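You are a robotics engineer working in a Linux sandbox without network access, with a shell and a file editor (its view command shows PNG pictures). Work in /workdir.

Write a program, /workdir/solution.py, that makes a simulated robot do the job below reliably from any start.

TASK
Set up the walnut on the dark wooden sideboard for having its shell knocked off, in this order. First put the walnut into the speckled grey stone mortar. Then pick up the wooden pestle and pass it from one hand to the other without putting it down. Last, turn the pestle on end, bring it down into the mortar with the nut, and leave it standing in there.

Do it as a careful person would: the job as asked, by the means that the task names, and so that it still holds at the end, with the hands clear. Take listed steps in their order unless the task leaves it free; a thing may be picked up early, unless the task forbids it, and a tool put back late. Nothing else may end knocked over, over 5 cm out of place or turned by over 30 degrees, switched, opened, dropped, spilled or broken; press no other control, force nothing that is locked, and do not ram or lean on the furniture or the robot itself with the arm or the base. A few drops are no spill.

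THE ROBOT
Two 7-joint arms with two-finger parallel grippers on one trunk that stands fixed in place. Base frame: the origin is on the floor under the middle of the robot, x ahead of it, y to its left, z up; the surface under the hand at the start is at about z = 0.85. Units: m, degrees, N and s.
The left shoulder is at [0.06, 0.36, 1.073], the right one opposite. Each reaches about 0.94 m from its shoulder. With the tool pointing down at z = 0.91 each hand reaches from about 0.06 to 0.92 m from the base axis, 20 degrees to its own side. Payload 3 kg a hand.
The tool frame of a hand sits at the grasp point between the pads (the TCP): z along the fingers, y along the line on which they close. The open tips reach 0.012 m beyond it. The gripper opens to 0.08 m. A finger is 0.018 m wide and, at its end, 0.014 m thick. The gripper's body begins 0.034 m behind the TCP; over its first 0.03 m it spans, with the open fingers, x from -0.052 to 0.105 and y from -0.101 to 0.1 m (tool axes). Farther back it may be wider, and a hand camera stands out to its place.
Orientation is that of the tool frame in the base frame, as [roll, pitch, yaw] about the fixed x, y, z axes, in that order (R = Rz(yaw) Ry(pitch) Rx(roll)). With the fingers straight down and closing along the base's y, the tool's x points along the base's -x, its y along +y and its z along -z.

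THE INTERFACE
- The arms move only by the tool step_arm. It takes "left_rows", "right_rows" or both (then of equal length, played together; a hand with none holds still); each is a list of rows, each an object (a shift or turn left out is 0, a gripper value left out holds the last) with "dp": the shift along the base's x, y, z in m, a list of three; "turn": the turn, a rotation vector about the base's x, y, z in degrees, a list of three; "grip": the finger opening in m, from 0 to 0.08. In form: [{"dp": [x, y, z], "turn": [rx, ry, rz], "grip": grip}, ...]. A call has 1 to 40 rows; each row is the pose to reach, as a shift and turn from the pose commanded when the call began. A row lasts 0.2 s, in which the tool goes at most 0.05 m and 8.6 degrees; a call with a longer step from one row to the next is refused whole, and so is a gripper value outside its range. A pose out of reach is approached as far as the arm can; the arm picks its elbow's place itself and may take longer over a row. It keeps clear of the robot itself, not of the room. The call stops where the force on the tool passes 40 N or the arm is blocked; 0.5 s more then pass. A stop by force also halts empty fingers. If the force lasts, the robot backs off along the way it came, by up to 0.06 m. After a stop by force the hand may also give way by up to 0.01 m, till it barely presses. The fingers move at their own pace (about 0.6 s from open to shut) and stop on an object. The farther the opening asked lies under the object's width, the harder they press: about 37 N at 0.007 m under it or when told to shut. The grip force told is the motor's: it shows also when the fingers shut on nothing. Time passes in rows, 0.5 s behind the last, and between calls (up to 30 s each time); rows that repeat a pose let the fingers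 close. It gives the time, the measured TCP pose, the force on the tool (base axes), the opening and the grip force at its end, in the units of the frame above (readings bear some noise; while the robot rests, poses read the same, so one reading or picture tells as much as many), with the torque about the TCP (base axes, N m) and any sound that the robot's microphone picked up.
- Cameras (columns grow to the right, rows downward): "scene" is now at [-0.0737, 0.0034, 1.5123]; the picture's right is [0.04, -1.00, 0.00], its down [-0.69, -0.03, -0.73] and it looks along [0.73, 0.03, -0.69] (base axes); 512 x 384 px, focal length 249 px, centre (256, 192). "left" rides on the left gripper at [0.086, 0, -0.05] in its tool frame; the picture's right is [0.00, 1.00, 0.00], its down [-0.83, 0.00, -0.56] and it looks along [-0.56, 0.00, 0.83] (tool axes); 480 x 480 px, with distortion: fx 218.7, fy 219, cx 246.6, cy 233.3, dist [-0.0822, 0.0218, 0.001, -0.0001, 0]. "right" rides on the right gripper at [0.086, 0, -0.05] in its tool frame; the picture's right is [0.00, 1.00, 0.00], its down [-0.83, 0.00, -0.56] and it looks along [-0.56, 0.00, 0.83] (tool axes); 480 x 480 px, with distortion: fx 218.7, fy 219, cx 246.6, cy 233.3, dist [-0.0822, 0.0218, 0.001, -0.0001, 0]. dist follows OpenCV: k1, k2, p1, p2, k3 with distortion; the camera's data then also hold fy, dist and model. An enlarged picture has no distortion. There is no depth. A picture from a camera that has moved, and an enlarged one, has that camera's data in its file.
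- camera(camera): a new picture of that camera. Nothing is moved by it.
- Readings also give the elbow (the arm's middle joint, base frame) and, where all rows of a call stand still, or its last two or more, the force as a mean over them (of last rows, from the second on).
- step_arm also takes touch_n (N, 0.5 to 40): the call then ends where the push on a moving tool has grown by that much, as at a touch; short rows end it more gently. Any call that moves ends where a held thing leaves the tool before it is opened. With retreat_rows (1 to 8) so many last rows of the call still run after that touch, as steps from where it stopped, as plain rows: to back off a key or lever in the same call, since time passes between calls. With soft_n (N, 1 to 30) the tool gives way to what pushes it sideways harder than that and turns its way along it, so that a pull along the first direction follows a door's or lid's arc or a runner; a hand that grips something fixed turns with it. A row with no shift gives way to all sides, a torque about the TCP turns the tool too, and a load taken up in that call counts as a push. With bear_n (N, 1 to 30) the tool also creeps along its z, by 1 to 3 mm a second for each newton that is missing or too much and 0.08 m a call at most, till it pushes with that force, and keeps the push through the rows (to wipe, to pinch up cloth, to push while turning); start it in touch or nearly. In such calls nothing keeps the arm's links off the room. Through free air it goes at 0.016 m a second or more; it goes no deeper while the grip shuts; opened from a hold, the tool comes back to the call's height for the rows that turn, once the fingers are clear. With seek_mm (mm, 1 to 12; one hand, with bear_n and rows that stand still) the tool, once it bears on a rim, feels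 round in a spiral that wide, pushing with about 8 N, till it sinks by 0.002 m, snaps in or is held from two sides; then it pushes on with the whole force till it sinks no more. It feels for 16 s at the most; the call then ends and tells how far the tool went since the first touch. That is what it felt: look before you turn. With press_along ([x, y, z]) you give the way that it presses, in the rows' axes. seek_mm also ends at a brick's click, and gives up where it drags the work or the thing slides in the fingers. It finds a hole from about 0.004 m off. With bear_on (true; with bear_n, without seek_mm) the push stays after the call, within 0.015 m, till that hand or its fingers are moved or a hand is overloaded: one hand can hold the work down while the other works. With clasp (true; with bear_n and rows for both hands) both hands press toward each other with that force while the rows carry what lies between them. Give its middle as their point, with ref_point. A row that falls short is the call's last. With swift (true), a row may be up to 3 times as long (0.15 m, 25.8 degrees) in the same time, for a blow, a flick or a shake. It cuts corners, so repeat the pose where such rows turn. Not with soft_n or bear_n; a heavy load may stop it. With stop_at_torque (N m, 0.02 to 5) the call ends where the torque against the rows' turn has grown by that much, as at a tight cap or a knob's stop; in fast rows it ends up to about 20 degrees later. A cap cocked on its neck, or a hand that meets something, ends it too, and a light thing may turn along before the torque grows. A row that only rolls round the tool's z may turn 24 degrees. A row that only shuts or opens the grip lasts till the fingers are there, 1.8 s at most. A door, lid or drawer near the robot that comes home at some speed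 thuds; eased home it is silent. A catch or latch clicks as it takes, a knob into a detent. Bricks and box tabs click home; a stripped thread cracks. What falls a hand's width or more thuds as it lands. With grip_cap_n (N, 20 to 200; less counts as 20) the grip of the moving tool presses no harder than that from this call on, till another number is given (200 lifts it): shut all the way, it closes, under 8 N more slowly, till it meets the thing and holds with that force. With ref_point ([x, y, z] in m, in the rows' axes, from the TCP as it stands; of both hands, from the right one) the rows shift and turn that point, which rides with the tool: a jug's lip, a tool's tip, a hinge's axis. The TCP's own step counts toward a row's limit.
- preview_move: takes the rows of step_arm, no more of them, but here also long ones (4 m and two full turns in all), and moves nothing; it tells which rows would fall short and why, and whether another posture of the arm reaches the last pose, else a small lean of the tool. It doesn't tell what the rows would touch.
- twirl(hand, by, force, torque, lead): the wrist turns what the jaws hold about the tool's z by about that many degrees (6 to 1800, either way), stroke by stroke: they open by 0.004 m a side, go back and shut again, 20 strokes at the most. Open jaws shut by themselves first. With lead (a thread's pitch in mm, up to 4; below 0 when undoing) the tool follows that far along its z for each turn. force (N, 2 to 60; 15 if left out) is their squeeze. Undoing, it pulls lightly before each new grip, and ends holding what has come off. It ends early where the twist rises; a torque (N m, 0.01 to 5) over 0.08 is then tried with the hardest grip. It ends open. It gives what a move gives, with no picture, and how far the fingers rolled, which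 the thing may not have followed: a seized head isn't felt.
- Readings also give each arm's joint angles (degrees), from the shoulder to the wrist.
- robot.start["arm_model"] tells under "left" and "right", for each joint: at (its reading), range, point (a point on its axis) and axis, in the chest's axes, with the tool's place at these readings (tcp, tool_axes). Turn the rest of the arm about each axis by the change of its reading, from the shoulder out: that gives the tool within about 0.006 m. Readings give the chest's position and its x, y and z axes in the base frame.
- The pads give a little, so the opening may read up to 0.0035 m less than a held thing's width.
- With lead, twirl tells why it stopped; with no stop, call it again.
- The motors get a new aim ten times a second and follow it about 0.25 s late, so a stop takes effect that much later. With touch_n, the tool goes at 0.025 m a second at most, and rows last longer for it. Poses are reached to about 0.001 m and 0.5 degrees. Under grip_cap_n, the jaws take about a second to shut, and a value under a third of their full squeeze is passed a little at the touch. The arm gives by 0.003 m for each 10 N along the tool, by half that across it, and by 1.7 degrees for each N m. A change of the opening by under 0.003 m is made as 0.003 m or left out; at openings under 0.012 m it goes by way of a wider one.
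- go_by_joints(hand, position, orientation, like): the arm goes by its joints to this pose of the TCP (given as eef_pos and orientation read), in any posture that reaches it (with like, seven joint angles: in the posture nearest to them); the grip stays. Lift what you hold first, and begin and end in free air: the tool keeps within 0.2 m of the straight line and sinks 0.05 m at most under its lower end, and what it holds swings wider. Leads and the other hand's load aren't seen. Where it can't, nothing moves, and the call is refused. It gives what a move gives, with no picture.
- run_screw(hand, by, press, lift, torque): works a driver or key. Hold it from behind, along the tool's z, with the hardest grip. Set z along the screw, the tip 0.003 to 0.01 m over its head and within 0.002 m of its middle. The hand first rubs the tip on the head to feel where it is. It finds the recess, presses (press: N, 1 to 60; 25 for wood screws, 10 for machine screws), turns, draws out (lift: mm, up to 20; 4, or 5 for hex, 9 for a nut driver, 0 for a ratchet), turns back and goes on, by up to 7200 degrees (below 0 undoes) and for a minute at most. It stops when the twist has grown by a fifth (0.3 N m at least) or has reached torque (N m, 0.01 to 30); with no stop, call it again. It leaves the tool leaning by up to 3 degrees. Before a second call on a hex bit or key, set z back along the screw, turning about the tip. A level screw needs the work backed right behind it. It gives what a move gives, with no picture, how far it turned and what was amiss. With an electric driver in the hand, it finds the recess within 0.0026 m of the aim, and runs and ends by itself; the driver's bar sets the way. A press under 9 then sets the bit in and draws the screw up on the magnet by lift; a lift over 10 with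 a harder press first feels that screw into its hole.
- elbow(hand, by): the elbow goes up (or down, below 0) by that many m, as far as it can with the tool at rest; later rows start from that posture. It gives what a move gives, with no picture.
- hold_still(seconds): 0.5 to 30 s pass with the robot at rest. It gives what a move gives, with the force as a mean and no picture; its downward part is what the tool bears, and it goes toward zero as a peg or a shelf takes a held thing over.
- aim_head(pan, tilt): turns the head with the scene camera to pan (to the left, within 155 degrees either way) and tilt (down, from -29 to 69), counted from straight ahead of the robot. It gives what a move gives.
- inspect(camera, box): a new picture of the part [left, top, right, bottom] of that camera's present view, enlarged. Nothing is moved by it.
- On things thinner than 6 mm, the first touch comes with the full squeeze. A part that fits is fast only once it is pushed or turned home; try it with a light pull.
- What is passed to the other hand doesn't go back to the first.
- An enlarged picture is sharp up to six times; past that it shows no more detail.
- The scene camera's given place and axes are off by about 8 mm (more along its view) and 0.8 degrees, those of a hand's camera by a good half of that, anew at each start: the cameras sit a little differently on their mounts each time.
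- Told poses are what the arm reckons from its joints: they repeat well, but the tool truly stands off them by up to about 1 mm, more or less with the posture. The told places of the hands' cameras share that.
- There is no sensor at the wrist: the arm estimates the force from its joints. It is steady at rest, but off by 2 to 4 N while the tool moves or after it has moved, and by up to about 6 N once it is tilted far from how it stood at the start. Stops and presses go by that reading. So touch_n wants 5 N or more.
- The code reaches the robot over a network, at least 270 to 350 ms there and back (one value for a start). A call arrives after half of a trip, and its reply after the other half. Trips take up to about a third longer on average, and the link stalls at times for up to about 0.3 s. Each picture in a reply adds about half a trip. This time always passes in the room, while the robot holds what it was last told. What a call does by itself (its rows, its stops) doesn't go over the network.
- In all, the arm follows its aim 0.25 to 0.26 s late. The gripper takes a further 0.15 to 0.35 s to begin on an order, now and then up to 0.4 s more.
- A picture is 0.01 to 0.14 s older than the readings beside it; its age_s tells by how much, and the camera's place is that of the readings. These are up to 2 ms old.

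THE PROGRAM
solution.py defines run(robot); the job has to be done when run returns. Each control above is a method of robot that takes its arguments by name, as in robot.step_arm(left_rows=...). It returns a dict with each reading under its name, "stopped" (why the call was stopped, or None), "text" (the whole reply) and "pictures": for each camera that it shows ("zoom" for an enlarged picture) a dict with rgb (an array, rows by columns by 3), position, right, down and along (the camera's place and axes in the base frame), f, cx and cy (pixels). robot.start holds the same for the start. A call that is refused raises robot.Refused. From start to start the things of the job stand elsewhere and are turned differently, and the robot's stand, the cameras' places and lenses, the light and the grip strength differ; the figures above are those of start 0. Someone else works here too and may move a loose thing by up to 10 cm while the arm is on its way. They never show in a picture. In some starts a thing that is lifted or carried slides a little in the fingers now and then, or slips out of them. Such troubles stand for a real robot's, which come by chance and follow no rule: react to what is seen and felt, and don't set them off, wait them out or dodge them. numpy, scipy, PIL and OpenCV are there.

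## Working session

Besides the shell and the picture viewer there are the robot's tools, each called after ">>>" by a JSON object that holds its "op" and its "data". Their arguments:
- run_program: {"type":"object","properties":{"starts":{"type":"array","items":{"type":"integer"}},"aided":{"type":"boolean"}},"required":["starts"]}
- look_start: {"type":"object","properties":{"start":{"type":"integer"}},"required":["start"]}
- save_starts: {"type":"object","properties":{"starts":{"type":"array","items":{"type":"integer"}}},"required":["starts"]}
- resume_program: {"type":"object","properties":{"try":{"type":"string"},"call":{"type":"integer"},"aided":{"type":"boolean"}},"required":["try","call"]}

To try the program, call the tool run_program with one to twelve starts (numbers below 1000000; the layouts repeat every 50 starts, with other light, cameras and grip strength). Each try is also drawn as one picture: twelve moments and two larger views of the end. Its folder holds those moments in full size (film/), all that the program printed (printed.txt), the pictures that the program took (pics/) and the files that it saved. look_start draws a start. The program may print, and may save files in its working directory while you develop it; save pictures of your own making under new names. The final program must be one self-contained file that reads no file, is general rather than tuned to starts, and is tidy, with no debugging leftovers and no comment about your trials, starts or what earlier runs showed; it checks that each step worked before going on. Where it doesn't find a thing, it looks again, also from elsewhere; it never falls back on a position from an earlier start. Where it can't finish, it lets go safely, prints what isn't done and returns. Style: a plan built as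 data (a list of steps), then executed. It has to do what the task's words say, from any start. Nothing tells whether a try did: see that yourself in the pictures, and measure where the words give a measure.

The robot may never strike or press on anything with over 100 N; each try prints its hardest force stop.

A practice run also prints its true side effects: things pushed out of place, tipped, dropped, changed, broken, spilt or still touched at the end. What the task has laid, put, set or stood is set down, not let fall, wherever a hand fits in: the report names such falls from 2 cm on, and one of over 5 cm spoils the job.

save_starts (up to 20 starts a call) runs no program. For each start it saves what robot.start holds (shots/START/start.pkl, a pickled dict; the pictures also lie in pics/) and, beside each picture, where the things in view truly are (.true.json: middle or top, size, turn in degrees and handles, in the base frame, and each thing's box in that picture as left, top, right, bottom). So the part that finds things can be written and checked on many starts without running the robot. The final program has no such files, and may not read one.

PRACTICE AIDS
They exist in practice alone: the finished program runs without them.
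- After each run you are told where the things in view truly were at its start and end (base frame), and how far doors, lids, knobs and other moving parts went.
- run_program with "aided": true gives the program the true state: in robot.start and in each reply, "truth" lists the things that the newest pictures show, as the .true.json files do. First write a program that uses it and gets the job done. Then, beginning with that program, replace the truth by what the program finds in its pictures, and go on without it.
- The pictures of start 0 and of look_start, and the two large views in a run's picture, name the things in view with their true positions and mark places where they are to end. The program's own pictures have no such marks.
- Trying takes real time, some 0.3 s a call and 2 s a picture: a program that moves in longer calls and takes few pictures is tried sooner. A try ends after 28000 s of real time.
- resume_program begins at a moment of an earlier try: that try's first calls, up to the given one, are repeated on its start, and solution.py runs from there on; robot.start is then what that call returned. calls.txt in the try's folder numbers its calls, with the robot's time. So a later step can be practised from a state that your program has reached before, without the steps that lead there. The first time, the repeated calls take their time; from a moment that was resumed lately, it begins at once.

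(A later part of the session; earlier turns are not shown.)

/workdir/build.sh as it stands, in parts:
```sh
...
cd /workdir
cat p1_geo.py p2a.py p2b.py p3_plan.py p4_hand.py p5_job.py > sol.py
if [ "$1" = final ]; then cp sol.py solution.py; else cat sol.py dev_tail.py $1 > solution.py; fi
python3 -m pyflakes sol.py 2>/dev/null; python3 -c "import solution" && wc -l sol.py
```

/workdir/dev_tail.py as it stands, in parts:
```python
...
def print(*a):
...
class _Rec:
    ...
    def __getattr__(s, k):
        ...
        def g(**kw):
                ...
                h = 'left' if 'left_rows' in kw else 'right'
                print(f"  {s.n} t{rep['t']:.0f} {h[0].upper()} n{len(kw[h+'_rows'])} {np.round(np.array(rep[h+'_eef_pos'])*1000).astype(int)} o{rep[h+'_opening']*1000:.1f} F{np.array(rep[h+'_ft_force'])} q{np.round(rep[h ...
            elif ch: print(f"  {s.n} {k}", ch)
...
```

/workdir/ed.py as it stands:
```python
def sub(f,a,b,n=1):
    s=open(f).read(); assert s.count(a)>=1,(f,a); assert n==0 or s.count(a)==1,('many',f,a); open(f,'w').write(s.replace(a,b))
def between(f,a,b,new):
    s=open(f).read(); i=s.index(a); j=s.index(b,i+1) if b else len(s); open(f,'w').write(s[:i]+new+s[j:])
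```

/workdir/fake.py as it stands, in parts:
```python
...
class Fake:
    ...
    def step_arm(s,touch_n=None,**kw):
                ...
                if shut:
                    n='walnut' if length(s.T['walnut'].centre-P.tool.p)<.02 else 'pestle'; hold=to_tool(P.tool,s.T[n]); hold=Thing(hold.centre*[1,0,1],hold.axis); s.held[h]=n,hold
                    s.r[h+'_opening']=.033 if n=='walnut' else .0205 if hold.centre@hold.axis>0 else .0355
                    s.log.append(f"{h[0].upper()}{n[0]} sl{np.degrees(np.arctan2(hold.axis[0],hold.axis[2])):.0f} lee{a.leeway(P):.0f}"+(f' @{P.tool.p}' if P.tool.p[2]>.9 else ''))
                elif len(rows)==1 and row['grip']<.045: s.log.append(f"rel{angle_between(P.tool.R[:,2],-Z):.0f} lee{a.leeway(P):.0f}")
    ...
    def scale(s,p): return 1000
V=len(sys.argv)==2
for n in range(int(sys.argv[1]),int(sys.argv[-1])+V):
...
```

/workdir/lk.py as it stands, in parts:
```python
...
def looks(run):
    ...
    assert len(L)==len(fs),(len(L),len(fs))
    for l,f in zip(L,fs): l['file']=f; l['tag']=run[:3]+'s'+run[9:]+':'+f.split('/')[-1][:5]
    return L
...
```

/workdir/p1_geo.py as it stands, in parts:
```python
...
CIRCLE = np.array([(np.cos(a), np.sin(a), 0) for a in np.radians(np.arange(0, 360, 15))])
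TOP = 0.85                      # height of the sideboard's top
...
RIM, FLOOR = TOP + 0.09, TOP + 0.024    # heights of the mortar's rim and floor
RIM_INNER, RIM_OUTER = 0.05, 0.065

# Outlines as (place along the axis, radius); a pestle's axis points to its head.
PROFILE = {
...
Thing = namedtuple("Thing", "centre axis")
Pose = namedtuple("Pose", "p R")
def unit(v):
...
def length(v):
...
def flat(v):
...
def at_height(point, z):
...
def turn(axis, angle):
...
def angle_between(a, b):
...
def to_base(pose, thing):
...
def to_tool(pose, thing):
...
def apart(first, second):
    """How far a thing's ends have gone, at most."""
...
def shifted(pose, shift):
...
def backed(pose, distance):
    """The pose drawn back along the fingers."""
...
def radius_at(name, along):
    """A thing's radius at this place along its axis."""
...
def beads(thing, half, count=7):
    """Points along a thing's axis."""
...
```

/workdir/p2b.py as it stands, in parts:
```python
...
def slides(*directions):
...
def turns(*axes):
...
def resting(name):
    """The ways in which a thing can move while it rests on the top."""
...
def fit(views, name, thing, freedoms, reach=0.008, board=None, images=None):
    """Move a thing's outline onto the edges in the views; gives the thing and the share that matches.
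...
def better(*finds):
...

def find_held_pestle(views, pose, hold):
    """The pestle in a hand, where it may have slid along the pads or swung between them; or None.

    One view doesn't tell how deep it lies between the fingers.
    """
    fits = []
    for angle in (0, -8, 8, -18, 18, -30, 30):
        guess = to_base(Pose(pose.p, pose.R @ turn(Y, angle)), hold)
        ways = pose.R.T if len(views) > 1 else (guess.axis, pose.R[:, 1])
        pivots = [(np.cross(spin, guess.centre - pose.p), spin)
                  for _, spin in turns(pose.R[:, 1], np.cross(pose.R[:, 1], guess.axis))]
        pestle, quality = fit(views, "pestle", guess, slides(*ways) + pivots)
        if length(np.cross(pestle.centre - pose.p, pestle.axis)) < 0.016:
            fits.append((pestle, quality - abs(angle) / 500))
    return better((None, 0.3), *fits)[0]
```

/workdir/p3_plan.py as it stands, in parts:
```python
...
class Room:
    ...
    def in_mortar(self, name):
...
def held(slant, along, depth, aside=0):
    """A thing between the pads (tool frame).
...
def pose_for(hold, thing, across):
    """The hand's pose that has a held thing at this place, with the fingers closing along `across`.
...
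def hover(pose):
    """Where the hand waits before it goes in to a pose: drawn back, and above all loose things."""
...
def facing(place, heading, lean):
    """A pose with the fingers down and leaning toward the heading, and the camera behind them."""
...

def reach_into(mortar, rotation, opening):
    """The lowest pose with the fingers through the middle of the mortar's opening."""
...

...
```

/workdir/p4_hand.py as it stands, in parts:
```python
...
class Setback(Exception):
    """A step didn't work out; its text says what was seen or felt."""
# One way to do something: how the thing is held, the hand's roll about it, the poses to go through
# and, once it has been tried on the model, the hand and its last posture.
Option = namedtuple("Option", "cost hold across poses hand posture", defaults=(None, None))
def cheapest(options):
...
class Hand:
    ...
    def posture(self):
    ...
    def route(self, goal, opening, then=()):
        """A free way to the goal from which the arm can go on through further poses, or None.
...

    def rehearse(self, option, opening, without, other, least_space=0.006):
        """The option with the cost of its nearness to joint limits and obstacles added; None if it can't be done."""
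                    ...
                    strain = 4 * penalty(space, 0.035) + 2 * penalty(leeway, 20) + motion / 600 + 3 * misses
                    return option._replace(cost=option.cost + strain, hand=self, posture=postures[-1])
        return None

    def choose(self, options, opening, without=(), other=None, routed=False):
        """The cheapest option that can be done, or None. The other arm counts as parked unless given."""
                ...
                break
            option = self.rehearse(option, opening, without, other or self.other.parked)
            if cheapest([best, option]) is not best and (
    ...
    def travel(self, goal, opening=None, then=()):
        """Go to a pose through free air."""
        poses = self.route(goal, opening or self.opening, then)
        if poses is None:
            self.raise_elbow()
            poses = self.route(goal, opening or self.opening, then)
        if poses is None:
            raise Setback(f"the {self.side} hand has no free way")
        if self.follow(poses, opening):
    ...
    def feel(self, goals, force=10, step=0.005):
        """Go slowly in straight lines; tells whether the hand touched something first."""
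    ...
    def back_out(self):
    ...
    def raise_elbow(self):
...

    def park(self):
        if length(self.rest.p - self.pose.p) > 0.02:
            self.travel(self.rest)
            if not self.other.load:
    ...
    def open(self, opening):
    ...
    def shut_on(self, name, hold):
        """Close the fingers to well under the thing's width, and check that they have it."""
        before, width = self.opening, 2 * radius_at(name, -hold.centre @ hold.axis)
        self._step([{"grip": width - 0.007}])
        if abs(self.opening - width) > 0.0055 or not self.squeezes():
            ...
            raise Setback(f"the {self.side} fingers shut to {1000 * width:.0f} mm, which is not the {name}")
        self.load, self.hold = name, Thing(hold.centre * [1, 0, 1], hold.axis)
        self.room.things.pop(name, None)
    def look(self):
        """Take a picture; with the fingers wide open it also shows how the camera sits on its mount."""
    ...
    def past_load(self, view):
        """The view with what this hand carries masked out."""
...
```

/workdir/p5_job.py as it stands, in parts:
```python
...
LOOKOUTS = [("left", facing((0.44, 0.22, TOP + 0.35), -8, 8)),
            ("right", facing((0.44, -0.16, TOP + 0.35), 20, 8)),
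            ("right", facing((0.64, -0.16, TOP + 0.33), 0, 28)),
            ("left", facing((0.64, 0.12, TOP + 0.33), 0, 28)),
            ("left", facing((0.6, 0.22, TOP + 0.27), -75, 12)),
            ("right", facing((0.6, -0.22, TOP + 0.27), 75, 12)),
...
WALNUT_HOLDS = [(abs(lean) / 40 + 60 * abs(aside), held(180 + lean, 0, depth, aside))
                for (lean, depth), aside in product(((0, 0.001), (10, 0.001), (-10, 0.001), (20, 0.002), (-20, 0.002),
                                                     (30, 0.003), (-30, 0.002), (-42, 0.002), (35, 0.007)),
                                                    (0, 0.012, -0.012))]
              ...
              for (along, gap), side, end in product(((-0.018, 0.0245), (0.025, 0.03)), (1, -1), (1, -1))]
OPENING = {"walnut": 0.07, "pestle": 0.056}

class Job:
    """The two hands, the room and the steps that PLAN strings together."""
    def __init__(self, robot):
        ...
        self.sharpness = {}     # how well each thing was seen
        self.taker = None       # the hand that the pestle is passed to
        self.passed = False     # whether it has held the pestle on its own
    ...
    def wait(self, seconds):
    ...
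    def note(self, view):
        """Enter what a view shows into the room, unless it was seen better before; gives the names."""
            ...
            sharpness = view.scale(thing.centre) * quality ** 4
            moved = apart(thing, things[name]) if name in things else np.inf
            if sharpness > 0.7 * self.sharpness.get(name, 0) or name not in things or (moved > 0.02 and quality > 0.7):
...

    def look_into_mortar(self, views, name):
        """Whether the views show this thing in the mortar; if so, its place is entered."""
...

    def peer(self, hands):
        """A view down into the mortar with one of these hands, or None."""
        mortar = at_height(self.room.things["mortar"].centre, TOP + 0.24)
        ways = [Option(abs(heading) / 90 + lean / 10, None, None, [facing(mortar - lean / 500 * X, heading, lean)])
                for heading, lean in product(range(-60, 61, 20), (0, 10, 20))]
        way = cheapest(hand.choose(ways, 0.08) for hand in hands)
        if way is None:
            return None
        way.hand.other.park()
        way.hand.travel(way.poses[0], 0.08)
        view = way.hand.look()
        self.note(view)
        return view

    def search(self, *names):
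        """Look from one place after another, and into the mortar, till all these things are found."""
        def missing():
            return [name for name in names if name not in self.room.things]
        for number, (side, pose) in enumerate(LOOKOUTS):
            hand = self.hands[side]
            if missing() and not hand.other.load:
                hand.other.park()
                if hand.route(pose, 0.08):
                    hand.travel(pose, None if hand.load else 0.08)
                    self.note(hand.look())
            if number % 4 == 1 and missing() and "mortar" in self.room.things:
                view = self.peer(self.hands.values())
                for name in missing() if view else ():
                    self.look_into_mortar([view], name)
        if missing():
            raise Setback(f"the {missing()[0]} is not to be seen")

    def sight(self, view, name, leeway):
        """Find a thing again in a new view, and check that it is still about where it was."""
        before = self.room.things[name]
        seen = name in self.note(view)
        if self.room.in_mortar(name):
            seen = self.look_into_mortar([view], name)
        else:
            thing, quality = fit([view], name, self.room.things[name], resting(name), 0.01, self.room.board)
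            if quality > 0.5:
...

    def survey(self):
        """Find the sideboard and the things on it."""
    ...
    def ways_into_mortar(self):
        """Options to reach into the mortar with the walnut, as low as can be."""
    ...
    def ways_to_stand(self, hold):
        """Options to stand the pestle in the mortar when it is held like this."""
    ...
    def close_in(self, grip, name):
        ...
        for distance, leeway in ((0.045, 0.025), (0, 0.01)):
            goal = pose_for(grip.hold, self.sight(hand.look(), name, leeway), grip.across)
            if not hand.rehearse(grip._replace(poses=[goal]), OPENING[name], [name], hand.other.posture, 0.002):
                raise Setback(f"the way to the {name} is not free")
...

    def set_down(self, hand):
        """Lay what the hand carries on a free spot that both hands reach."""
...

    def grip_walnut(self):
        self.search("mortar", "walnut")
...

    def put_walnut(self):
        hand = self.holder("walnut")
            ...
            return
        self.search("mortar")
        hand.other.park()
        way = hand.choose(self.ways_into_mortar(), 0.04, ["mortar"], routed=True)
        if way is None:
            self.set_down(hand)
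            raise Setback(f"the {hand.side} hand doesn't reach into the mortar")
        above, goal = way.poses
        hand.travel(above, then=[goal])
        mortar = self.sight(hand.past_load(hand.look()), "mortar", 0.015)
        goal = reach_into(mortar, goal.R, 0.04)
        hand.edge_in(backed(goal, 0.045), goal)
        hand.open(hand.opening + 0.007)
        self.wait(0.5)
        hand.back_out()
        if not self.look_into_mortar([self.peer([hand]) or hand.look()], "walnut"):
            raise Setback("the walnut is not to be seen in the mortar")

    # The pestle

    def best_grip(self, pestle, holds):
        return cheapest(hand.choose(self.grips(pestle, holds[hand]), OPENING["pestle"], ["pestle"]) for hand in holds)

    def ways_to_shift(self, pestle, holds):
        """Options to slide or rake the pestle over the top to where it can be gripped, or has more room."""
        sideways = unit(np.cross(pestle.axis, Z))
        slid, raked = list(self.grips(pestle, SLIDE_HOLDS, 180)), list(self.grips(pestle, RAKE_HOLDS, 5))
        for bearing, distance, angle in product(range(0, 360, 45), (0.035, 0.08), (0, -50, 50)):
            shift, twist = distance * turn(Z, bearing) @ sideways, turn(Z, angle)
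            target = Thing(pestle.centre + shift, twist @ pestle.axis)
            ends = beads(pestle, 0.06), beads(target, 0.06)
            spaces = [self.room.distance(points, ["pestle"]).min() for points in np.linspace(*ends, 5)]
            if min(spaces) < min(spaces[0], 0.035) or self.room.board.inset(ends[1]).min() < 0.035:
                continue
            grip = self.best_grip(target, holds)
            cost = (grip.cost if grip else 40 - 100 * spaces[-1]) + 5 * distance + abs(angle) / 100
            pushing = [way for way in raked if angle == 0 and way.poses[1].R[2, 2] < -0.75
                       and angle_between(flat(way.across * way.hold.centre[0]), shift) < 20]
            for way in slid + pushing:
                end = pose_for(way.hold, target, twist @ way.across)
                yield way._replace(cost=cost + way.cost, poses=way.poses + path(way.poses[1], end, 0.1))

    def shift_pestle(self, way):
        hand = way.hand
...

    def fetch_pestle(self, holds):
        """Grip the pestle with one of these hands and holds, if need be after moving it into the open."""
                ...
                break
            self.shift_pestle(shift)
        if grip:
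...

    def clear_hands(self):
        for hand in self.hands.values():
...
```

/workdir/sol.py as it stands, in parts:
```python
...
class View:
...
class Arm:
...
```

```bash
cd /workdir && cat > lg.sh <<'E'
#!/bin/sh
# lg.sh run [from-pattern] : compact log
sed -e 's/ \+/ /g' -e 's/q\[[^]]*\]//' -e 's/STOP stopped in row \([0-9]*\) ([a-z ]*): the \(.\{18\}\).\{0,36\}/STOP r\1 \2/' -e 's/ tin:[^)]*)//' -e 's/ [0-9.]*s$//' -e 's/array//' /workdir/runs/$1/log.txt | sed -n "/${2:-==}/,\$p" | grep -v '^ [0-9]* look [a-z]*$' | cut -c1-170
E
chmod +x lg.sh; ./lg.sh 017_start7 'stand the'; for r in 2 10; do ./lg.sh 017_start$r 'stand the' | head -16; done
```

```text
== stand the pestle in the mortar (cpu 12s)
 35 t88 R n17 [ 420 -519 1150] o56.5 F[0.4 0.2 2.6]  
 36 t93 L n22 [ 697 111 1089] o20.7 F[-0.4 -0.7 -0.3]  pestle@[0.699, 0.111, 1.046]/-30/91 
 held pestle:[ 9.7 -1.6 -5.2] yaw -26.2/-33.0 tilt 79.2/91 (([-37.4, 2.3, 33.1]), -52.4, 4.4)
 found
Setback at 'stand the pestle in the mortar': the mortar is no longer where it was.
 38 hold_still pestle@[0.699, 0.111, 1.045]/-15/91
== lift the pestle and pass it to the other hand (cpu 13s)
== stand the pestle in the mortar (cpu 13s)
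 39 t101 L n25 [ 496 197 1176] o20.6 F[ 0.8 -1.7 -1.1]  pestle@[0.528, 0.17, 1.164]/-40/19 
 40 t104 L n7 [ 440 220 1200] o20.6 F[ 0.5 -0.4 -1.7]  pestle@[0.48, 0.214, 1.184]/-8/21 
 41 camera pestle@[0.48, 0.215, 1.183]/-8/21
 found mortar:[1.6 6.5 0. ](1.00)
 42 t111 L n24 [ 638 137 1117] o20.6 F[-0.1 -0.9 -2.6]  pestle@[0.631, 0.115, 1.08]/-109/68 
 43 t113 L n7 [ 697 112 1093] o20.6 F[-0.5 -1.5 -1.1]  pestle@[0.691, 0.116, 1.05]/153/82 
 held pestle:[ 9.5 -1. -6.5] yaw 69.0/153.0 tilt 88.9/82 (([-37. , 1.4, 33. ]), -52.1, 3.6)
 found mortar:[-0.8 -1. 0. ](0.71)
 in mortar walnut:[ 0.6 -3. 0.5]
 45 t118 L n36 [ 731 131 1055] o20.6 F[ 0.5 -0.7 0.3]  STOP r19 force on the tool  pestle@[0.725, 0.134, 1.012]/159/81 
 held pestle:[ 9.4 -1.5 -5.7] yaw -85.6/159.0 tilt 89.5/81 (([-36.3, 1.7, 32.7]), -51.9, 4.1)
Setback at 'stand the pestle in the mortar': the pestle has not met the mortar's floor.
 48 t122 L n3 [ 731 130 1092] o20.6 F[-1. -1.9 -1. ]  pestle@[0.725, 0.132, 1.049]/159/81 
== lift the pestle and pass it to the other hand (cpu 15s)
== stand the pestle in the mortar (cpu 15s)
 49 t123 L n2 [ 694 105 1092] o20.6 F[-0.8 -0.3 -0.1]  pestle@[0.689, 0.108, 1.049]/156/81 
 held pestle:[ 9.5 -1.8 -5.7] yaw -118.1/156.0 tilt 89.9/81 (([-36.7, 2.3, 32.8]), -52.1, 4.3)
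 found mortar:[-0.1 -0.9 0. ](0.85)
 in mortar walnut:[ 0. -2.1 0.5]
 51 t133 L n39 [742 122 997] o20.7 F[ 0.1 -2.7 1.4]  STOP r38 force on the tool  walnut@[0.739, 0.093, 0.889]/122/0 pestle@[0.736, 0.124, 0.954]/158/82 
 held pestle:[ 5.2 2.3 -4.9] yaw 137.7/158.0 tilt 83.8/82 (([-38. , -1.2, 28.9]), -56.9, -0.4)
 53 t136 L n8 [732 130 998] o20.7 F[ 1.7 -3.7 1.1]  pestle@[0.731, 0.13, 0.955]/-162/87 
 54 t137 L n1 [731 132 996] o25.6 F[-0.6 -1. 0.3]  pestle@[0.727, 0.129, 0.948]/-69/91 
 55 hold_still pestle@[0.727, 0.129, 0.948]/-72/90
 56 t140 L n1 [731 132 996] o49.6 F[-0.8 -1. 0.2]  pestle@[0.728, 0.127, 0.948]/-90/90 
 57 t143 L n7 [ 656 131 1047] o49.6 F[-0.1 -0.5 0.8]  
== see that the pestle stays standing (cpu 15s)
 60 t151 L n25 [ 477 426 1126] o49.6 F[-0.2 -1. 0.2]  
 61 t154 L n8 [ 420 520 1150] o49.6 F[ 0. -1.4 0.4]  
 63 t160 L n15 [ 698 109 1090] o79.6 F[ 1.9 -1.5 -1.5]  
 64 look left mount [-2.9 -3.8 5. -0.1] q1.00
 found mortar:[1.7 1.5 0. ](0.81)
 in mortar pestle:[-0.5 -0. 1. ] yaw -47.2/-90.0 tilt 89.4/90 0.6
== take the hands clear (cpu 16s)
 65 t166 L n15 [ 420 520 1150] o79.6 F[-1. -0.6 -1.9]  
Done: the walnut is in the mortar, and the pestle has changed hands and stands in it.
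== stand the pestle in the mortar (cpu 19s)
 37 t106 R n16 [ 420 -520 1150] o56.5 F[-0.2 1.2 1.2]  
 38 t111 L n19 [ 765 113 1089] o20.9 F[ 0.5 -1.3 -1.2]  pestle@[0.768, 0.114, 1.049]/34/91 
 held pestle:[1.4 0.9 3.9] yaw 35.8/32.0 tilt 88.2/91 (([-17.6, -0.2, 32. ]), -33.2, 0.1)
 found mortar:[-1.1 0.7 0. ](0.87)
 in mortar walnut:[-2.2 0.4 -0.5]
 40 t120 L n35 [793 116 988] o20.9 F[ 0.5 -0.6 0.6]  STOP r33 force on the tool  walnut@[0.809, 0.148, 0.89]/171/53 pestle@[0.794, 0.116, 0.948]/-152/90 
 held pestle:[0.7 0.6 3.3] yaw -165.5/-154.0 tilt 89.1/90 (([-18.4, 0. , 32.2]), -34.2, -0.1)
 42 t122 L n1 [794 116 988] o25.9 F[ 1.3 -0.6 -0.3]  pestle@[0.795, 0.117, 0.948]/-84/90 
 44 t125 L n1 [794 116 988] o50.0 F[ 1.2 -0.6 -0.7]  
 45 t127 L n7 [ 749 92 1063] o50.0 F[-0.1 -0.9 -1.9]  
== see that the pestle stays standing (cpu 20s)
 48 t137 L n30 [ 457 472 1170] o50.0 F[ 1. -2.1 -1.3]  
 49 t138 L n4 [ 420 520 1150] o50.0 F[-0.3 -0.4 -1.1]  
 51 t145 L n16 [ 781 134 1089] o79.9 F[ 0.6 -1.3 -1.4]  
 52 look left mount [ 1.6 1.6 -1.5 -0.1] q1.00
== stand the pestle in the mortar (cpu 15s)
 42 t99 L n16 [ 419 520 1150] o56.4 F[ 1.2 -0.7 0.5]  
 43 t105 R n28 [ 738 60 1088] o21.0 F[ 1.4 -1.2 -0.9]  pestle@[0.739, 0.061, 1.047]/8/93 
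 held pestle:[ 2. -0.3 4.6] yaw 6.7/9.0 tilt 86.4/93 (([-25.1, 0. , 26.9]), -44.3, -0.2)
 found mortar:[ 1.9 -0.6 0. ](0.70)
 in mortar walnut:[ 1.8 -1.5 0.5]
 45 t115 R n40 [791 76 990] o21.0 F[2.1 0. 1.2]  STOP r39 force on the tool  walnut@[0.769, 0.048, 0.889]/158/0 pestle@[0.79, 0.076, 0.948]/158/89 
 held pestle:[1.7 1.6 4.3] yaw 89.1/158.0 tilt 89.0/89 (([-25.6, -1.2, 27.1]), -44.7, -0.8)
 47 t117 R n1 [791 75 990] o26.1 F[ 0. -1.9 -0.9]  walnut@[0.768, 0.047, 0.889]/158/0 pestle@[0.789, 0.074, 0.948]/157/90 
 49 t120 R n1 [791 75 990] o50.1 F[-0.1 -1.9 -0.8]  
 50 t122 R n6 [ 727 76 1053] o50.1 F[ 1.2 -0.5 -1.7]  
== see that the pestle stays standing (cpu 16s)
 53 t131 R n24 [ 497 -371 1125] o50.1 F[ 0.8 -0.6 -1.5]  
 54 t133 R n8 [ 420 -520 1150] o50.1 F[ 1.1 -1.1 -0.4]  
 56 t139 L n17 [ 743 61 1090] o80.1 F[0.1 0. 0.1]  
 57 look left mount [ 2.5 0.9 -4.5 -0.1] q1.00
```

```bash
cd /workdir && ls runs/017_start0/pics | head -40 | tr '\n' ' '; python3 sh.py 017s0:032 017s0:084 017s7:037 017s1:007
```

```text
000_left.json 000_left.png 000_right.json 000_right.png 000_scene.json 000_scene.png 002_right.json 002_right.png 004_left.json 004_left.png 009_right.json 009_right.png 012_right.json 012_right.png 018_left.json 018_left.png 022_right.json 022_right.png 025_right.json 025_right.png 028_right.json 028_right.png 034_right.json 034_right.png 042_right.json 042_right.png 048_left.json 048_left.png 051_left.json 051_left.png 059_left.json 059_left.png 062_left.json 062_left.png 064_left.json 064_left.png 072_left.json 072_left.png 075_left.json 075_left.png Traceback (most recent call last):
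  File "/workdir/sh.py", line 12, in <module>
    l=get(tag); l['board']=l['board'] or looks(f'{tag[:3]}_start{tag[4:tag.index(":")]}')[-1]['board']; v=view(l)
  File "/workdir/sh.py", line 5, in get
    return [l for l in looks(f'{tag[:3]}_start{tag[4:tag.index(":")]}') if l['tag'].startswith(tag)][0]
           ~~~~~~~~~~~~~~~~~~~~~~~~~~~~~~~~~~~~~~~~~~~~~~~~~~~~~~~~~~~~~~~~~~~~~~~~~~~~~~~~~~~~~~~~~^^^
IndexError: list index out of range
```

View /workdir/v/a.jpg

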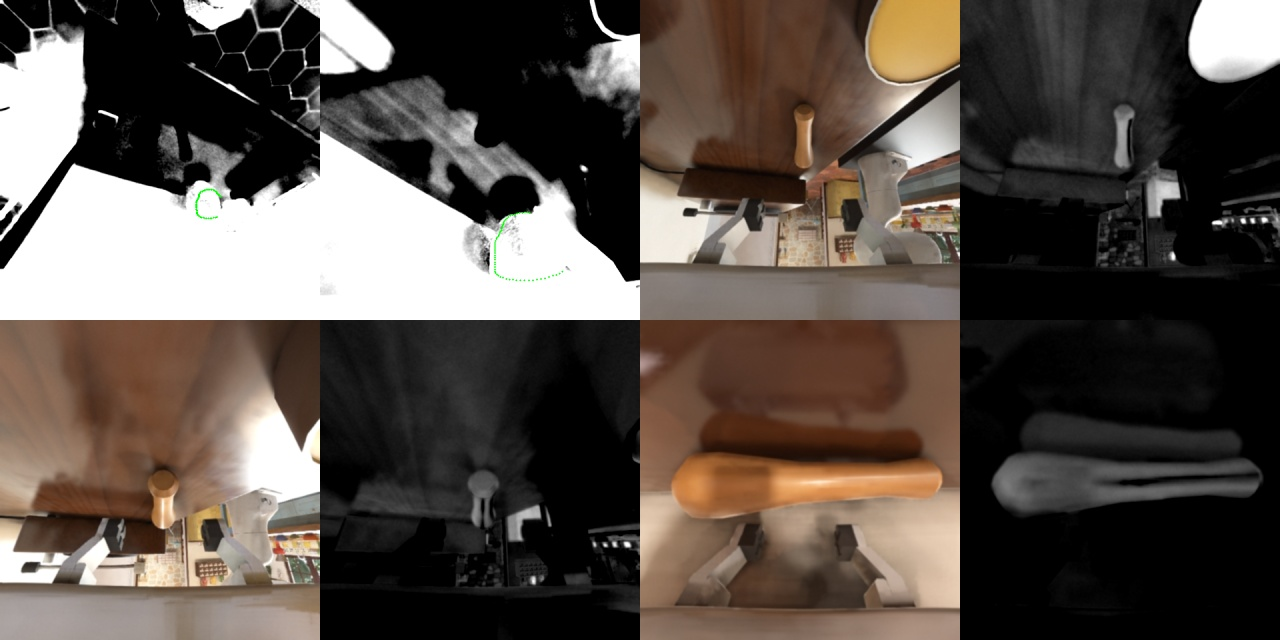

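```bash
cd /workdir && python3 - <<'E'
from ed import *
sub('lk.py',"""+':'+f.split('/')[-1][:5]""","""+f":{l['n']:03d}"+l['side'][0]""")
E
python3 sh.py 017s0:032 017s0:084 017s7:037 017s1:007
```

```text
(no output)
```

View /workdir/v/a.jpg

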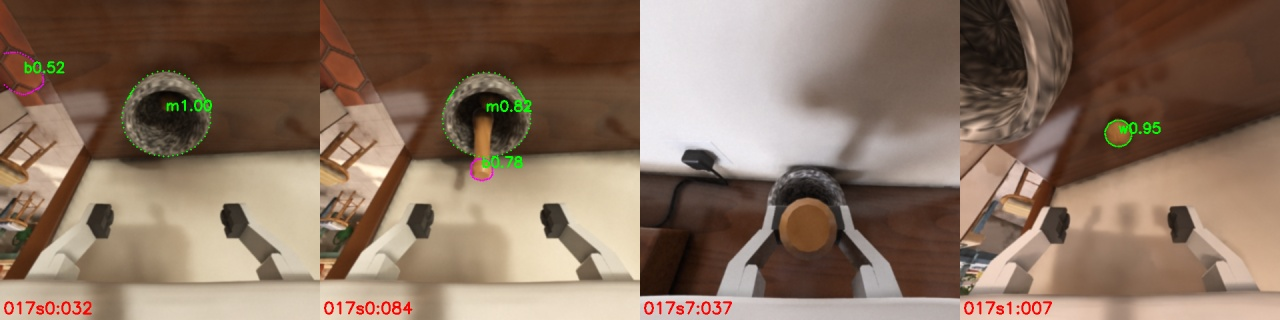

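```bash
cd /workdir
python3 - <<'E'
from ed import *
sub('p3_plan.py','''def reach_into(mortar''','''def looking_at(target, heading, lean, distance):
    """A pose as `facing` gives it, in which the hand's camera is aimed at the target from so far off."""
    rotation = facing(target, heading, lean).R
    return Pose(target - rotation @ (CAMERA + distance * CAMERA_AXIS), rotation)


def reach_into(mortar''')
sub('p1_geo.py','''RIM_INNER, RIM_OUTER = 0.05, 0.065
''','''RIM_INNER, RIM_OUTER = 0.05, 0.065
CAMERA, CAMERA_AXIS = np.array([0.086, 0, -0.05]), np.array([-0.56, 0, 0.83])     # in a hand's tool frame
''')
sub('p4_hand.py','the hand and its last posture.','the hand and its first posture.')
sub('p4_hand.py','hand=self, posture=postures[-1])','hand=self, posture=postures[0])')
sub('p4_hand.py','def rehearse(self, option, opening, without, other, least_space=0.006):','def rehearse(self, option, opening, without, other, least_space):')
sub('p4_hand.py','def choose(self, options, opening, without=(), other=None, routed=False):','def choose(self, options, opening, without=(), other=None, routed=False, least_space=0.006):')
sub('p4_hand.py','other or self.other.parked)','other or self.other.parked, least_space)')
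sub('p4_hand.py','''        if poses is None:
            self.raise_elbow()
''','''        if poses is None:
            self.raise_elbow()
            if not self.other.load and goal is not self.rest:
                self.other.park()
''')
sub('p4_hand.py','''        before, width = self.opening, 2 * radius_at(name, -hold.centre @ hold.axis)
        self._step''','''        before, width = self.opening, RIM_OUTER - RIM_INNER
        if name != "mortar":
            hold, width = Thing(hold.centre * [1, 0, 1], hold.axis), 2 * radius_at(name, -hold.centre @ hold.axis)
        self._step''')
sub('p4_hand.py','self.load, self.hold = name, Thing(hold.centre * [1, 0, 1], hold.axis)','self.load, self.hold = name, hold')
between('p2b.py','def find_held_pestle',None,'''def find_held_pestle(views, pose, hold):
    """The pestle in a hand, where it may have slid along the pads or swung between them; or None."""
    fits = []
    for angle in (0, -8, 8, -18, 18, -30, 30):
        guess = to_base(Pose(pose.p, pose.R @ turn(Y, angle)), hold)
        pivots = [(np.cross(spin, guess.centre - pose.p), spin)
                  for _, spin in turns(pose.R[:, 1], np.cross(pose.R[:, 1], guess.axis))]
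        pestle, quality = fit(views, "pestle", guess, slides(X, Y, Z) + pivots)
        if length(np.cross(pestle.centre - pose.p, pestle.axis)) < 0.016:
            fits.append((pestle, quality - abs(angle) / 500))
    return better((None, 0.3), *fits)[0]


''')
sub('p5_job.py','''OPENING = {"walnut": 0.07, "pestle": 0.056}''','''RIM_HOLDS = [(0, held(180, 0.033, 0, side * (RIM_INNER + RIM_OUTER) / 2)) for side in (1, -1)]
OPENING = {"walnut": 0.07, "pestle": 0.056, "mortar": 0.04}''')
between('p5_job.py','''            moved = apart(thing, things[name])''','''    def look_into_mortar''','''            if name in things and apart(thing, things[name]) > 0.02:
                if not view.shows(things[name].centre) or (quality < 0.7 and sharpness < self.sharpness[name]):
                    continue
                del things[name]
            if name not in things or sharpness > 0.7 * self.sharpness[name]:
                things[name], self.sharpness[name] = thing, sharpness
            seen.add(name)
        return seen

''')
between('p5_job.py','''    def peer(self''','''    def survey''','''    def peer(self, hands):
        """A view down into the mortar with one of these hands, as steep as can be; or None."""
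        mortar = self.room.things["mortar"].centre
        poses = [facing(at_height(mortar + beyond * X, TOP + height), heading, lean) for heading, (beyond, lean), height
                 in product(range(-60, 61, 30), ((0.04, 0), (0, 0), (-0.02, 10), (-0.04, 20)), (0.24, 0.3))]
        ways = [Option(angle_between(pose.p + pose.R @ CAMERA - mortar, Z) / 8, None, None, [pose]) for pose in poses]
        way = cheapest(hand.choose(ways, 0.08) for hand in hands)
        if way is None:
            return None
        way.hand.other.park()
        way.hand.travel(way.poses[0], 0.08)
        view = way.hand.look()
        self.note(view)
        return view

    def post_watch(self, hand, other):
        """Bring a free hand to where it sees the mortar from the side, clear of this posture of the other arm."""
        target = at_height(self.room.things["mortar"].centre, RIM + 0.04)
        ways = []
        for heading, lean, distance in product((25, 45, 65, 85, 105), (10, 24), (0.32, 0.39, 0.46)):
            pose = looking_at(target, -heading * hand.outward, lean, distance)
            ways.append(Option(8 * distance + abs(pose.R[:, 1] @ other.tool.R[:, 1]), None, None, [pose]))
        way = hand.choose(ways, 0.08, other=other, routed=True, least_space=0.035)
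        if way:
            hand.travel(way.poses[0], 0.08)
        else:
            hand.park()

    def search(self, *names):
        """Look from one place after another, and into the mortar, till all these things are found."""
        def missing():
            return [name for name in names if name not in self.room.things]
        nearest_first = sorted(LOOKOUTS[:2], key=lambda lookout: self.hands[lookout[0]].is_parked())
        for number, (side, pose) in enumerate(nearest_first + LOOKOUTS[2:]):
            hand = self.hands[side]
            if missing() and not hand.other.load:
                hand.other.park()
                if hand.route(pose, 0.08):
                    hand.travel(pose, None if hand.load else 0.08)
                    self.note(hand.look())
            if number % 4 == 1 and missing() and "mortar" in self.room.things:
                view = self.peer(self.hands.values())
                for name in missing() if view else ():
                    self.look_into_mortar([view], name)
        if missing():
            raise Setback(f"the {missing()[0]} is not to be seen")

    def sight(self, views, name, leeway):
        """Find a thing again in new views, and check that it is still about where it was."""
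        before = self.room.things[name]
        seen = name in self.note(views[-1])
        if self.room.in_mortar(name):
            seen = self.look_into_mortar(views, name)
        else:
            thing, quality = fit(views, name, self.room.things[name], resting(name), 0.01, self.room.board)
            if quality > 0.5:
                self.room.things[name], seen = thing, True
        if not seen:
            del self.room.things[name]
            raise Setback(f"the {name} is no longer where it was")
        thing = self.room.things[name]
        if apart(thing, before) > leeway:
            raise Setback(f"the {name} is {100 * length(thing.centre - before.centre):.0f} cm from where it was")
        return thing

''')
sub('p4_hand.py','''    def park(self):
        if length(self.rest.p - self.pose.p) > 0.02:
''','''    def is_parked(self):
        return length(self.rest.p - self.pose.p) < 0.02

    def park(self):
        if not self.is_parked():
''')
sub('p5_job.py','self.sight(hand.look(), name, leeway)','self.sight([hand.look()], name, leeway)')
sub('p5_job.py','[name], hand.other.posture, 0.002):','[name], hand.other.posture, -0.003):')
sub('p5_job.py','self.sight(hand.past_load(hand.look()), "mortar", 0.015)','self.sight([hand.past_load(hand.look())], "mortar", 0.015)')
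between('p5_job.py','    def shift_pestle','    def fetch_pestle','')
sub('p5_job.py','self.shift_pestle(shift)','self.shift(shift, "pestle")')
sub('p5_job.py','''    def set_down(self, hand):''','''    def shift(self, way, name):
        """Slide a thing over the top: in the fingers, or with a rake's hold before them."""
        hand = way.hand
        self.close_in(way, name)
        try:
            if abs(way.hold.axis[1]) < 0.7:
                hand.shut_on(name, way.hold)
            hand.feel([shifted(way.poses[-1], hand.pose.p - way.poses[1].p)], 25 if name == "mortar" else 12)
        finally:
            hand.open(OPENING[name])
            hand.way_out = [hover(hand.pose)]
            self.room.things[name] = to_base(hand.pose, way.hold)
        hand.back_out()
        self.sight([hand.look()], name, np.inf)

    def set_down(self, hand):''')
between('p5_job.py','    def grip_walnut','    def put_walnut','''    def walnut_grip(self, least_space):
        """The best grip on the walnut, with a hand that can also reach into the mortar if there is one."""
        grips, choices = list(self.grips(self.room.things["walnut"], WALNUT_HOLDS, 6)), []
        for hand in self.hands.values():
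            grip = hand.choose(grips, OPENING["walnut"], ["walnut"], least_space=least_space)
            if grip:
                onward = hand.choose(self.ways_into_mortar(), 0.04, ["mortar"])
                choices.append(grip._replace(cost=grip.cost + (onward.cost if onward else 8)))
        return cheapest(choices)

    def make_room(self):
        """Where the walnut lies too close behind the mortar, slide the mortar a little aside by its rim."""
        things, ways = self.room.things, []
        mortar = things["mortar"]
        for shift in 0.04 * CIRCLE[::2]:
            things["mortar"] = Thing(mortar.centre + shift, Z)
            space = self.room.distance(beads(things["mortar"], 0.03), ["mortar"]).min()
            away = shift @ (mortar.centre - things["walnut"].centre) > 0
            grip = away and space > RIM_OUTER + 0.005 and self.walnut_grip(0.006)
            if grip:
                ways += [way._replace(cost=grip.cost, poses=way.poses + [shifted(way.poses[1], shift)])
                         for way in self.grips(mortar, RIM_HOLDS, 30)]
        things["mortar"] = mortar
        way = cheapest(hand.choose(ways, OPENING["mortar"], ["mortar"]) for hand in self.hands.values())
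        if way:
            self.made_room = True
            self.shift(way, "mortar")

    def grip_walnut(self):
        self.search("mortar", "walnut")
        if self.room.in_mortar("walnut"):
            return
        grip = self.walnut_grip(0.006)
        if not grip and not self.made_room:
            self.make_room()
        for least_space in (0.006, 0.002, -0.002):      # the hand feels its way in, so a tight fit may be tried
            grip = grip or self.walnut_grip(least_space)
        if not grip:
            self.room.things.clear()
            raise Setback("neither hand can get at the walnut")
        self.take(grip, "walnut")

''')
sub('p5_job.py','''        self.taker = None  ''','''        self.made_room = False  # whether the mortar has been slid aside
        self.taker = None  ''')
between('p5_job.py','''        hand.other.park()
        self.search("mortar")
        way = hand.choose(self.ways_to_stand''','    def clear_hands','''        self.search("mortar")
        ways, watcher = list(self.ways_to_stand(hand.hold)), hand.other
        way = hand.choose(ways, 0.05, ("mortar", "walnut"))
        if way is None:
            watcher.park()
            self.set_down(hand)
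            raise Setback(f"the {hand.side} hand can't bring the pestle over the mortar")
        self.post_watch(watcher, way.posture)
        way = hand.choose(ways, 0.05, ("mortar", "walnut"), watcher.posture, routed=True) or way
        hand.travel(way.poses[0], then=way.poses[1:])
        if watcher.is_parked():
            self.post_watch(watcher, hand.posture)
        own, side = hand.look(), watcher.look()
        self.measure_hold(hand, [own, side])
        mortar = self.sight([hand.past_load(own), side], "mortar", 0.025)
        self.look_into_mortar([own], "walnut")
        away = flat(mortar.centre - self.room.things["walnut"].centre) + 1e-6 * X

        def upright(foot, height):
            return pose_for(hand.hold, Thing(at_height(foot, FLOOR + height + 0.074), -Z), way.across)
        # The head goes down beside the nut and follows the bowl inward, easing the nut aside.
        descent = [upright(mortar.centre + np.clip(0.04 - length(away), 0.016, aside) * unit(away), height)
                   for aside, height in ((0.022, 0.08), (0.026, 0.03), (0.023, 0.012), (0.016, 0.002), (0.016, -0.012))]
        hand.way_out = [shifted(descent[0], 0.015 * Z)]
        touched = hand.feel(descent, 6, 0.004)
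        pestle = self.measure_hold(hand, [hand.look(), watcher.look()])
        foot = pestle.centre + 0.074 * pestle.axis
        if not touched or foot[2] > FLOOR + 0.009:
            raise Setback("the pestle has not met the mortar's floor")
        if angle_between(pestle.axis, -Z) > 2.5:
            hand.feel([upright(foot, foot[2] - FLOOR + 0.0005)])
        self.room.things["pestle"] = to_base(hand.pose, hand.hold)
        hand.way_out = [backed(hand.pose, 0.09)]
        hand.open(hand.opening + 0.005)
        self.wait(1)
        hand.open(0.05)
        hand.back_out()

    def check_pestle(self):
        """A pestle that leans far is stood anew; each time, a little more lean is let pass."""
        self.wait(1.5)
        if not self.look_into_mortar([self.taker.look(), self.taker.other.look()], "pestle"):
            del self.room.things["pestle"]
            raise Setback("the pestle is not to be seen in the mortar")
        if self.room.lean() > self.most_lean + 4:
            self.most_lean += 4
            raise Setback(f"the pestle leans by {self.room.lean():.0f} degrees")

''')
sub('dev_tail.py',"o{rep[h+'_opening']*1000:.1f} F","o{rep[h+'_opening']*1000:.1f}/{rep[h+'_gripper_force']:.0f} F")
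sub('fake.py',"""n='walnut' if length(s.T['walnut'].centre-P.tool.p)<.02 else 'pestle'; hold=to_tool(P.tool,s.T[n]); hold=Thing(hold.centre*[1,0,1],hold.axis); s.held[h]=n,hold
                    s.r[h+'_opening']=.033""","""n='mortar' if row['grip']<.01 else 'walnut' if length(s.T['walnut'].centre-P.tool.p)<.02 else 'pestle'; hold=to_tool(P.tool,s.T[n]); hold=Thing(hold.centre*[1,n=='mortar',1],hold.axis); s.held[h]=n,hold
                    s.r[h+'_opening']=.014 if n=='mortar' else .033""")
sub('fake.py',"V=len(sys.argv)==2","""_pw=sol.Job.post_watch
def pw(j,h,o):
    _pw(j,h,o); j.robot.log.append('NOWATCH' if h.is_parked() else f"W{length(h.pose.p-j.room.things['mortar'].centre):.2f}/{abs(h.pose.R[:,1]@o.tool.R[:,1]):.1f}")
sol.Job.post_watch=pw
V=len(sys.argv)==2""")
sub('fake.py',"""+(f' @{P.tool.p}' if P.tool.p[2]>.9 else '')""","")
E
./build.sh && ./ft.sh 0 15 30; cut -c1-200 /tmp/f.txt | sed -e 's/ lee[2-9][0-9]//g' -e 's/ |//g'
```

```text
1517 sol.py
0 107s cpu9 Rw sl180 rel0 Lp sl90 Rp sl-35 W0.36/0.4 rel35 elb elb 
1 100s cpu5 Rw sl180 rel0 Rp sl90 Lp sl-35 W0.30/0.1 rel35 elb 
2 120s cpu11 Lw sl-150 rel0 Rp sl90 Lp sl-48 W0.36/0.4 rel48 elb elb 
3 102s cpu11 Lw sl-170 rel0 Lp sl78 Rp sl-35 W0.36/0.4 rel35 elb 
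4 112s cpu6 Rw sl-150 rel0 Lp sl90 Rp sl-35 W0.36/0.4 rel35 elb 
5 105s cpu6 Lw sl180 rel0 Rp sl90 Lp sl-62 W0.43/0.8 rel62 elb 
6 103s cpu10 Rw sl180 rel0 Rp sl90 Lp sl-48 W0.36/0.7 rel48 elb 
7 106s cpu5 Lw sl180 rel0 Rp sl102 Lp sl-62 W0.43/0.8 rel62 elb 
8 103s cpu6 Rw sl-150 rel0 Rp sl90 Lp sl-48 W0.36/0.4 rel48 elb 
9 106s cpu13 Lw sl-150 lee11 rel0 Rp sl90 Lp sl-48 W0.36/0.7 rel48 elb 
10 102s cpu4 Lw sl180 rel0 Lp sl90 Rp sl-48 W0.36/0.7 rel48 elb 
11 109s cpu7 Lw sl-150 lee14 rel0 Rp sl102 Lp sl-35 W0.36/0.4 rel35 
12 104s cpu6 Rw sl180 rel0 Rp sl90 Lp sl-35 W0.36/0.4 rel35 elb 
13 101s cpu4 Rw sl180 rel0 Rp sl90 Lp sl-35 W0.36/0.4 rel35 elb 
14 99s cpu18 Rw sl-170 rel6 lee11 Rp sl66 Lp sl-35 lee12 W0.36/0.4 rel35 
15 106s cpu6 Rw sl-170 rel0 elb Lp sl90 Rp sl-35 W0.36/0.4 rel35 
16 99s cpu4 Rw sl180 rel0 Rp sl90 Lp sl-35 W0.30/0.1 rel35 elb 
17 114s cpu20 Rw sl180 rel6 lee19 Lp sl66 Rp sl-48 lee7 W0.36/0.6 rel48 elb elb 
18 104s cpu5 Lw sl180 rel0 Rp sl90 Lp sl-35 W0.43/0.9 rel35 
19 112s cpu7 Lw sl180 rel0 Rp sl90 Lp sl-62 W0.36/0.7 rel62 lee16 elb 
    !! 23 Setback at 'take the hands clear': the left hand has no free way. ... Not done: take the hands clear
20 128s cpu11 Lw sl180 lee17 rel0 Lp sl67 Lp sl90 lee16 Rp sl-35 W0.36/0.4 rel35 elb elb 
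21 108s cpu7 Rw sl180 rel0 Rp sl90 Lp sl-48 W0.36/0.4 rel48 elb 
22 126s cpu13 Rw sl180 rel0 R rake R rake Rp sl90 Lp sl-35 W0.30/0.1 rel35 
23 100s cpu9 Rw sl180 rel12 lee17 Rp sl90 Lp sl-48 W0.36/0.4 rel48 elb 
24 108s cpu4 Lw sl180 rel0 Rp sl90 Lp sl-35 W0.30/0.1 rel35 
25 115s cpu25 elb Lw sl180 rel0 Rp sl66 lee6 Lp sl-35 W0.36/0.4 rel35 elb 
26 103s cpu11 Rw sl180 rel0 Rp sl90 Lp sl-48 W0.36/0.6 rel48 elb 
27 106s cpu10 Rw sl180 rel6 lee18 Lp sl90 lee18 Rp sl-35 W0.36/0.1 rel35 
28 112s cpu21 Rw sl180 rel18 lee12 Lp sl66 Rp sl-48 lee8 W0.36/0.4 rel48 elb 
29 115s cpu19 Rw sl180 rel0 Lp sl66 lee18 Rp sl-35 W0.36/0.4 rel35 elb 
```

```bash
cd /workdir && cat > t_park.py <<'E'
import sys; a=sys.argv[1:]; sys.argv=['x','0','0']
import fake
from fake import *
_t=sol.Hand.travel
def travel(h,goal,opening=None,then=()):
    try: _t(h,goal,opening,then)
    except Setback:
        print(h.side,h.posture.angles,h.pose.p,h.arm.limits.T,file=sys.stderr); lim=h.arm.limits.copy(); h.arm.limits=lim*0+[-999,999]
        for poses in routes(h.pose,goal,.035):
            P=h.arm.follow(h.posture,poses)
            if not P: print('far',file=sys.stderr); continue
            A=np.array([p.angles for p in P]); m=np.minimum(A-lim[:,0],lim[:,1]-A); S=np.array(list(h.clearances(P,opening or h.opening,(),h.other.posture)))
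            print(f'j{m.min(0).argmin()+1}:{m.min():.0f}@{m.min(1).argmin()}/{len(P)} sp{S.min()*1000:.0f}@{S.argmin()}',end=' | ',file=sys.stderr)
        sys.exit()
sol.Hand.travel=travel
sys.argv=['x',a[0],str(int(a[0])+1)]; exec(open('fake.py').read().split('V=len(sys.argv)==2')[1])
E
python3 t_park.py 19
```

```text
left [  42.51   29.28  -10.07  110.91   62.59  -30.34 -216.99] [0.72 0.12 1.03] [[-100.  -99.  -80.   34. -164.  -33. -209.]
 [ 110.   99.   80.  174.  164.  179.  119.]]
j7:-52@13/33 sp-12@3 | j7:-48@16/35 sp-2@4 | j7:-55@15/38 sp-64@3 | j7:-69@6/41 sp-68@3 | j7:-47@18/37 sp24@0 | j7:-49@17/39 sp-7@4 | j7:-59@16/42 sp-42@4 | j6:-41@40/42 sp25@0 | j6:-41@40/42 sp20@4 | j6:-43@42/44 sp-17@9 | j7:-355@32/33 sp-10@4 | j7:-355@33/35 sp4@6 | j7:-355@36/38 sp-64@3 | j7:-355@40/41 sp-68@3 | j7:-356@35/37 sp24@0 | j7:-356@37/39 sp-7@4 | j7:-356@41/42 sp-42@4 | j7:-307@40/42 sp25@0 | j7:-304@40/42 sp20@4 | j7:-305@42/44 sp-17@9 | 
```

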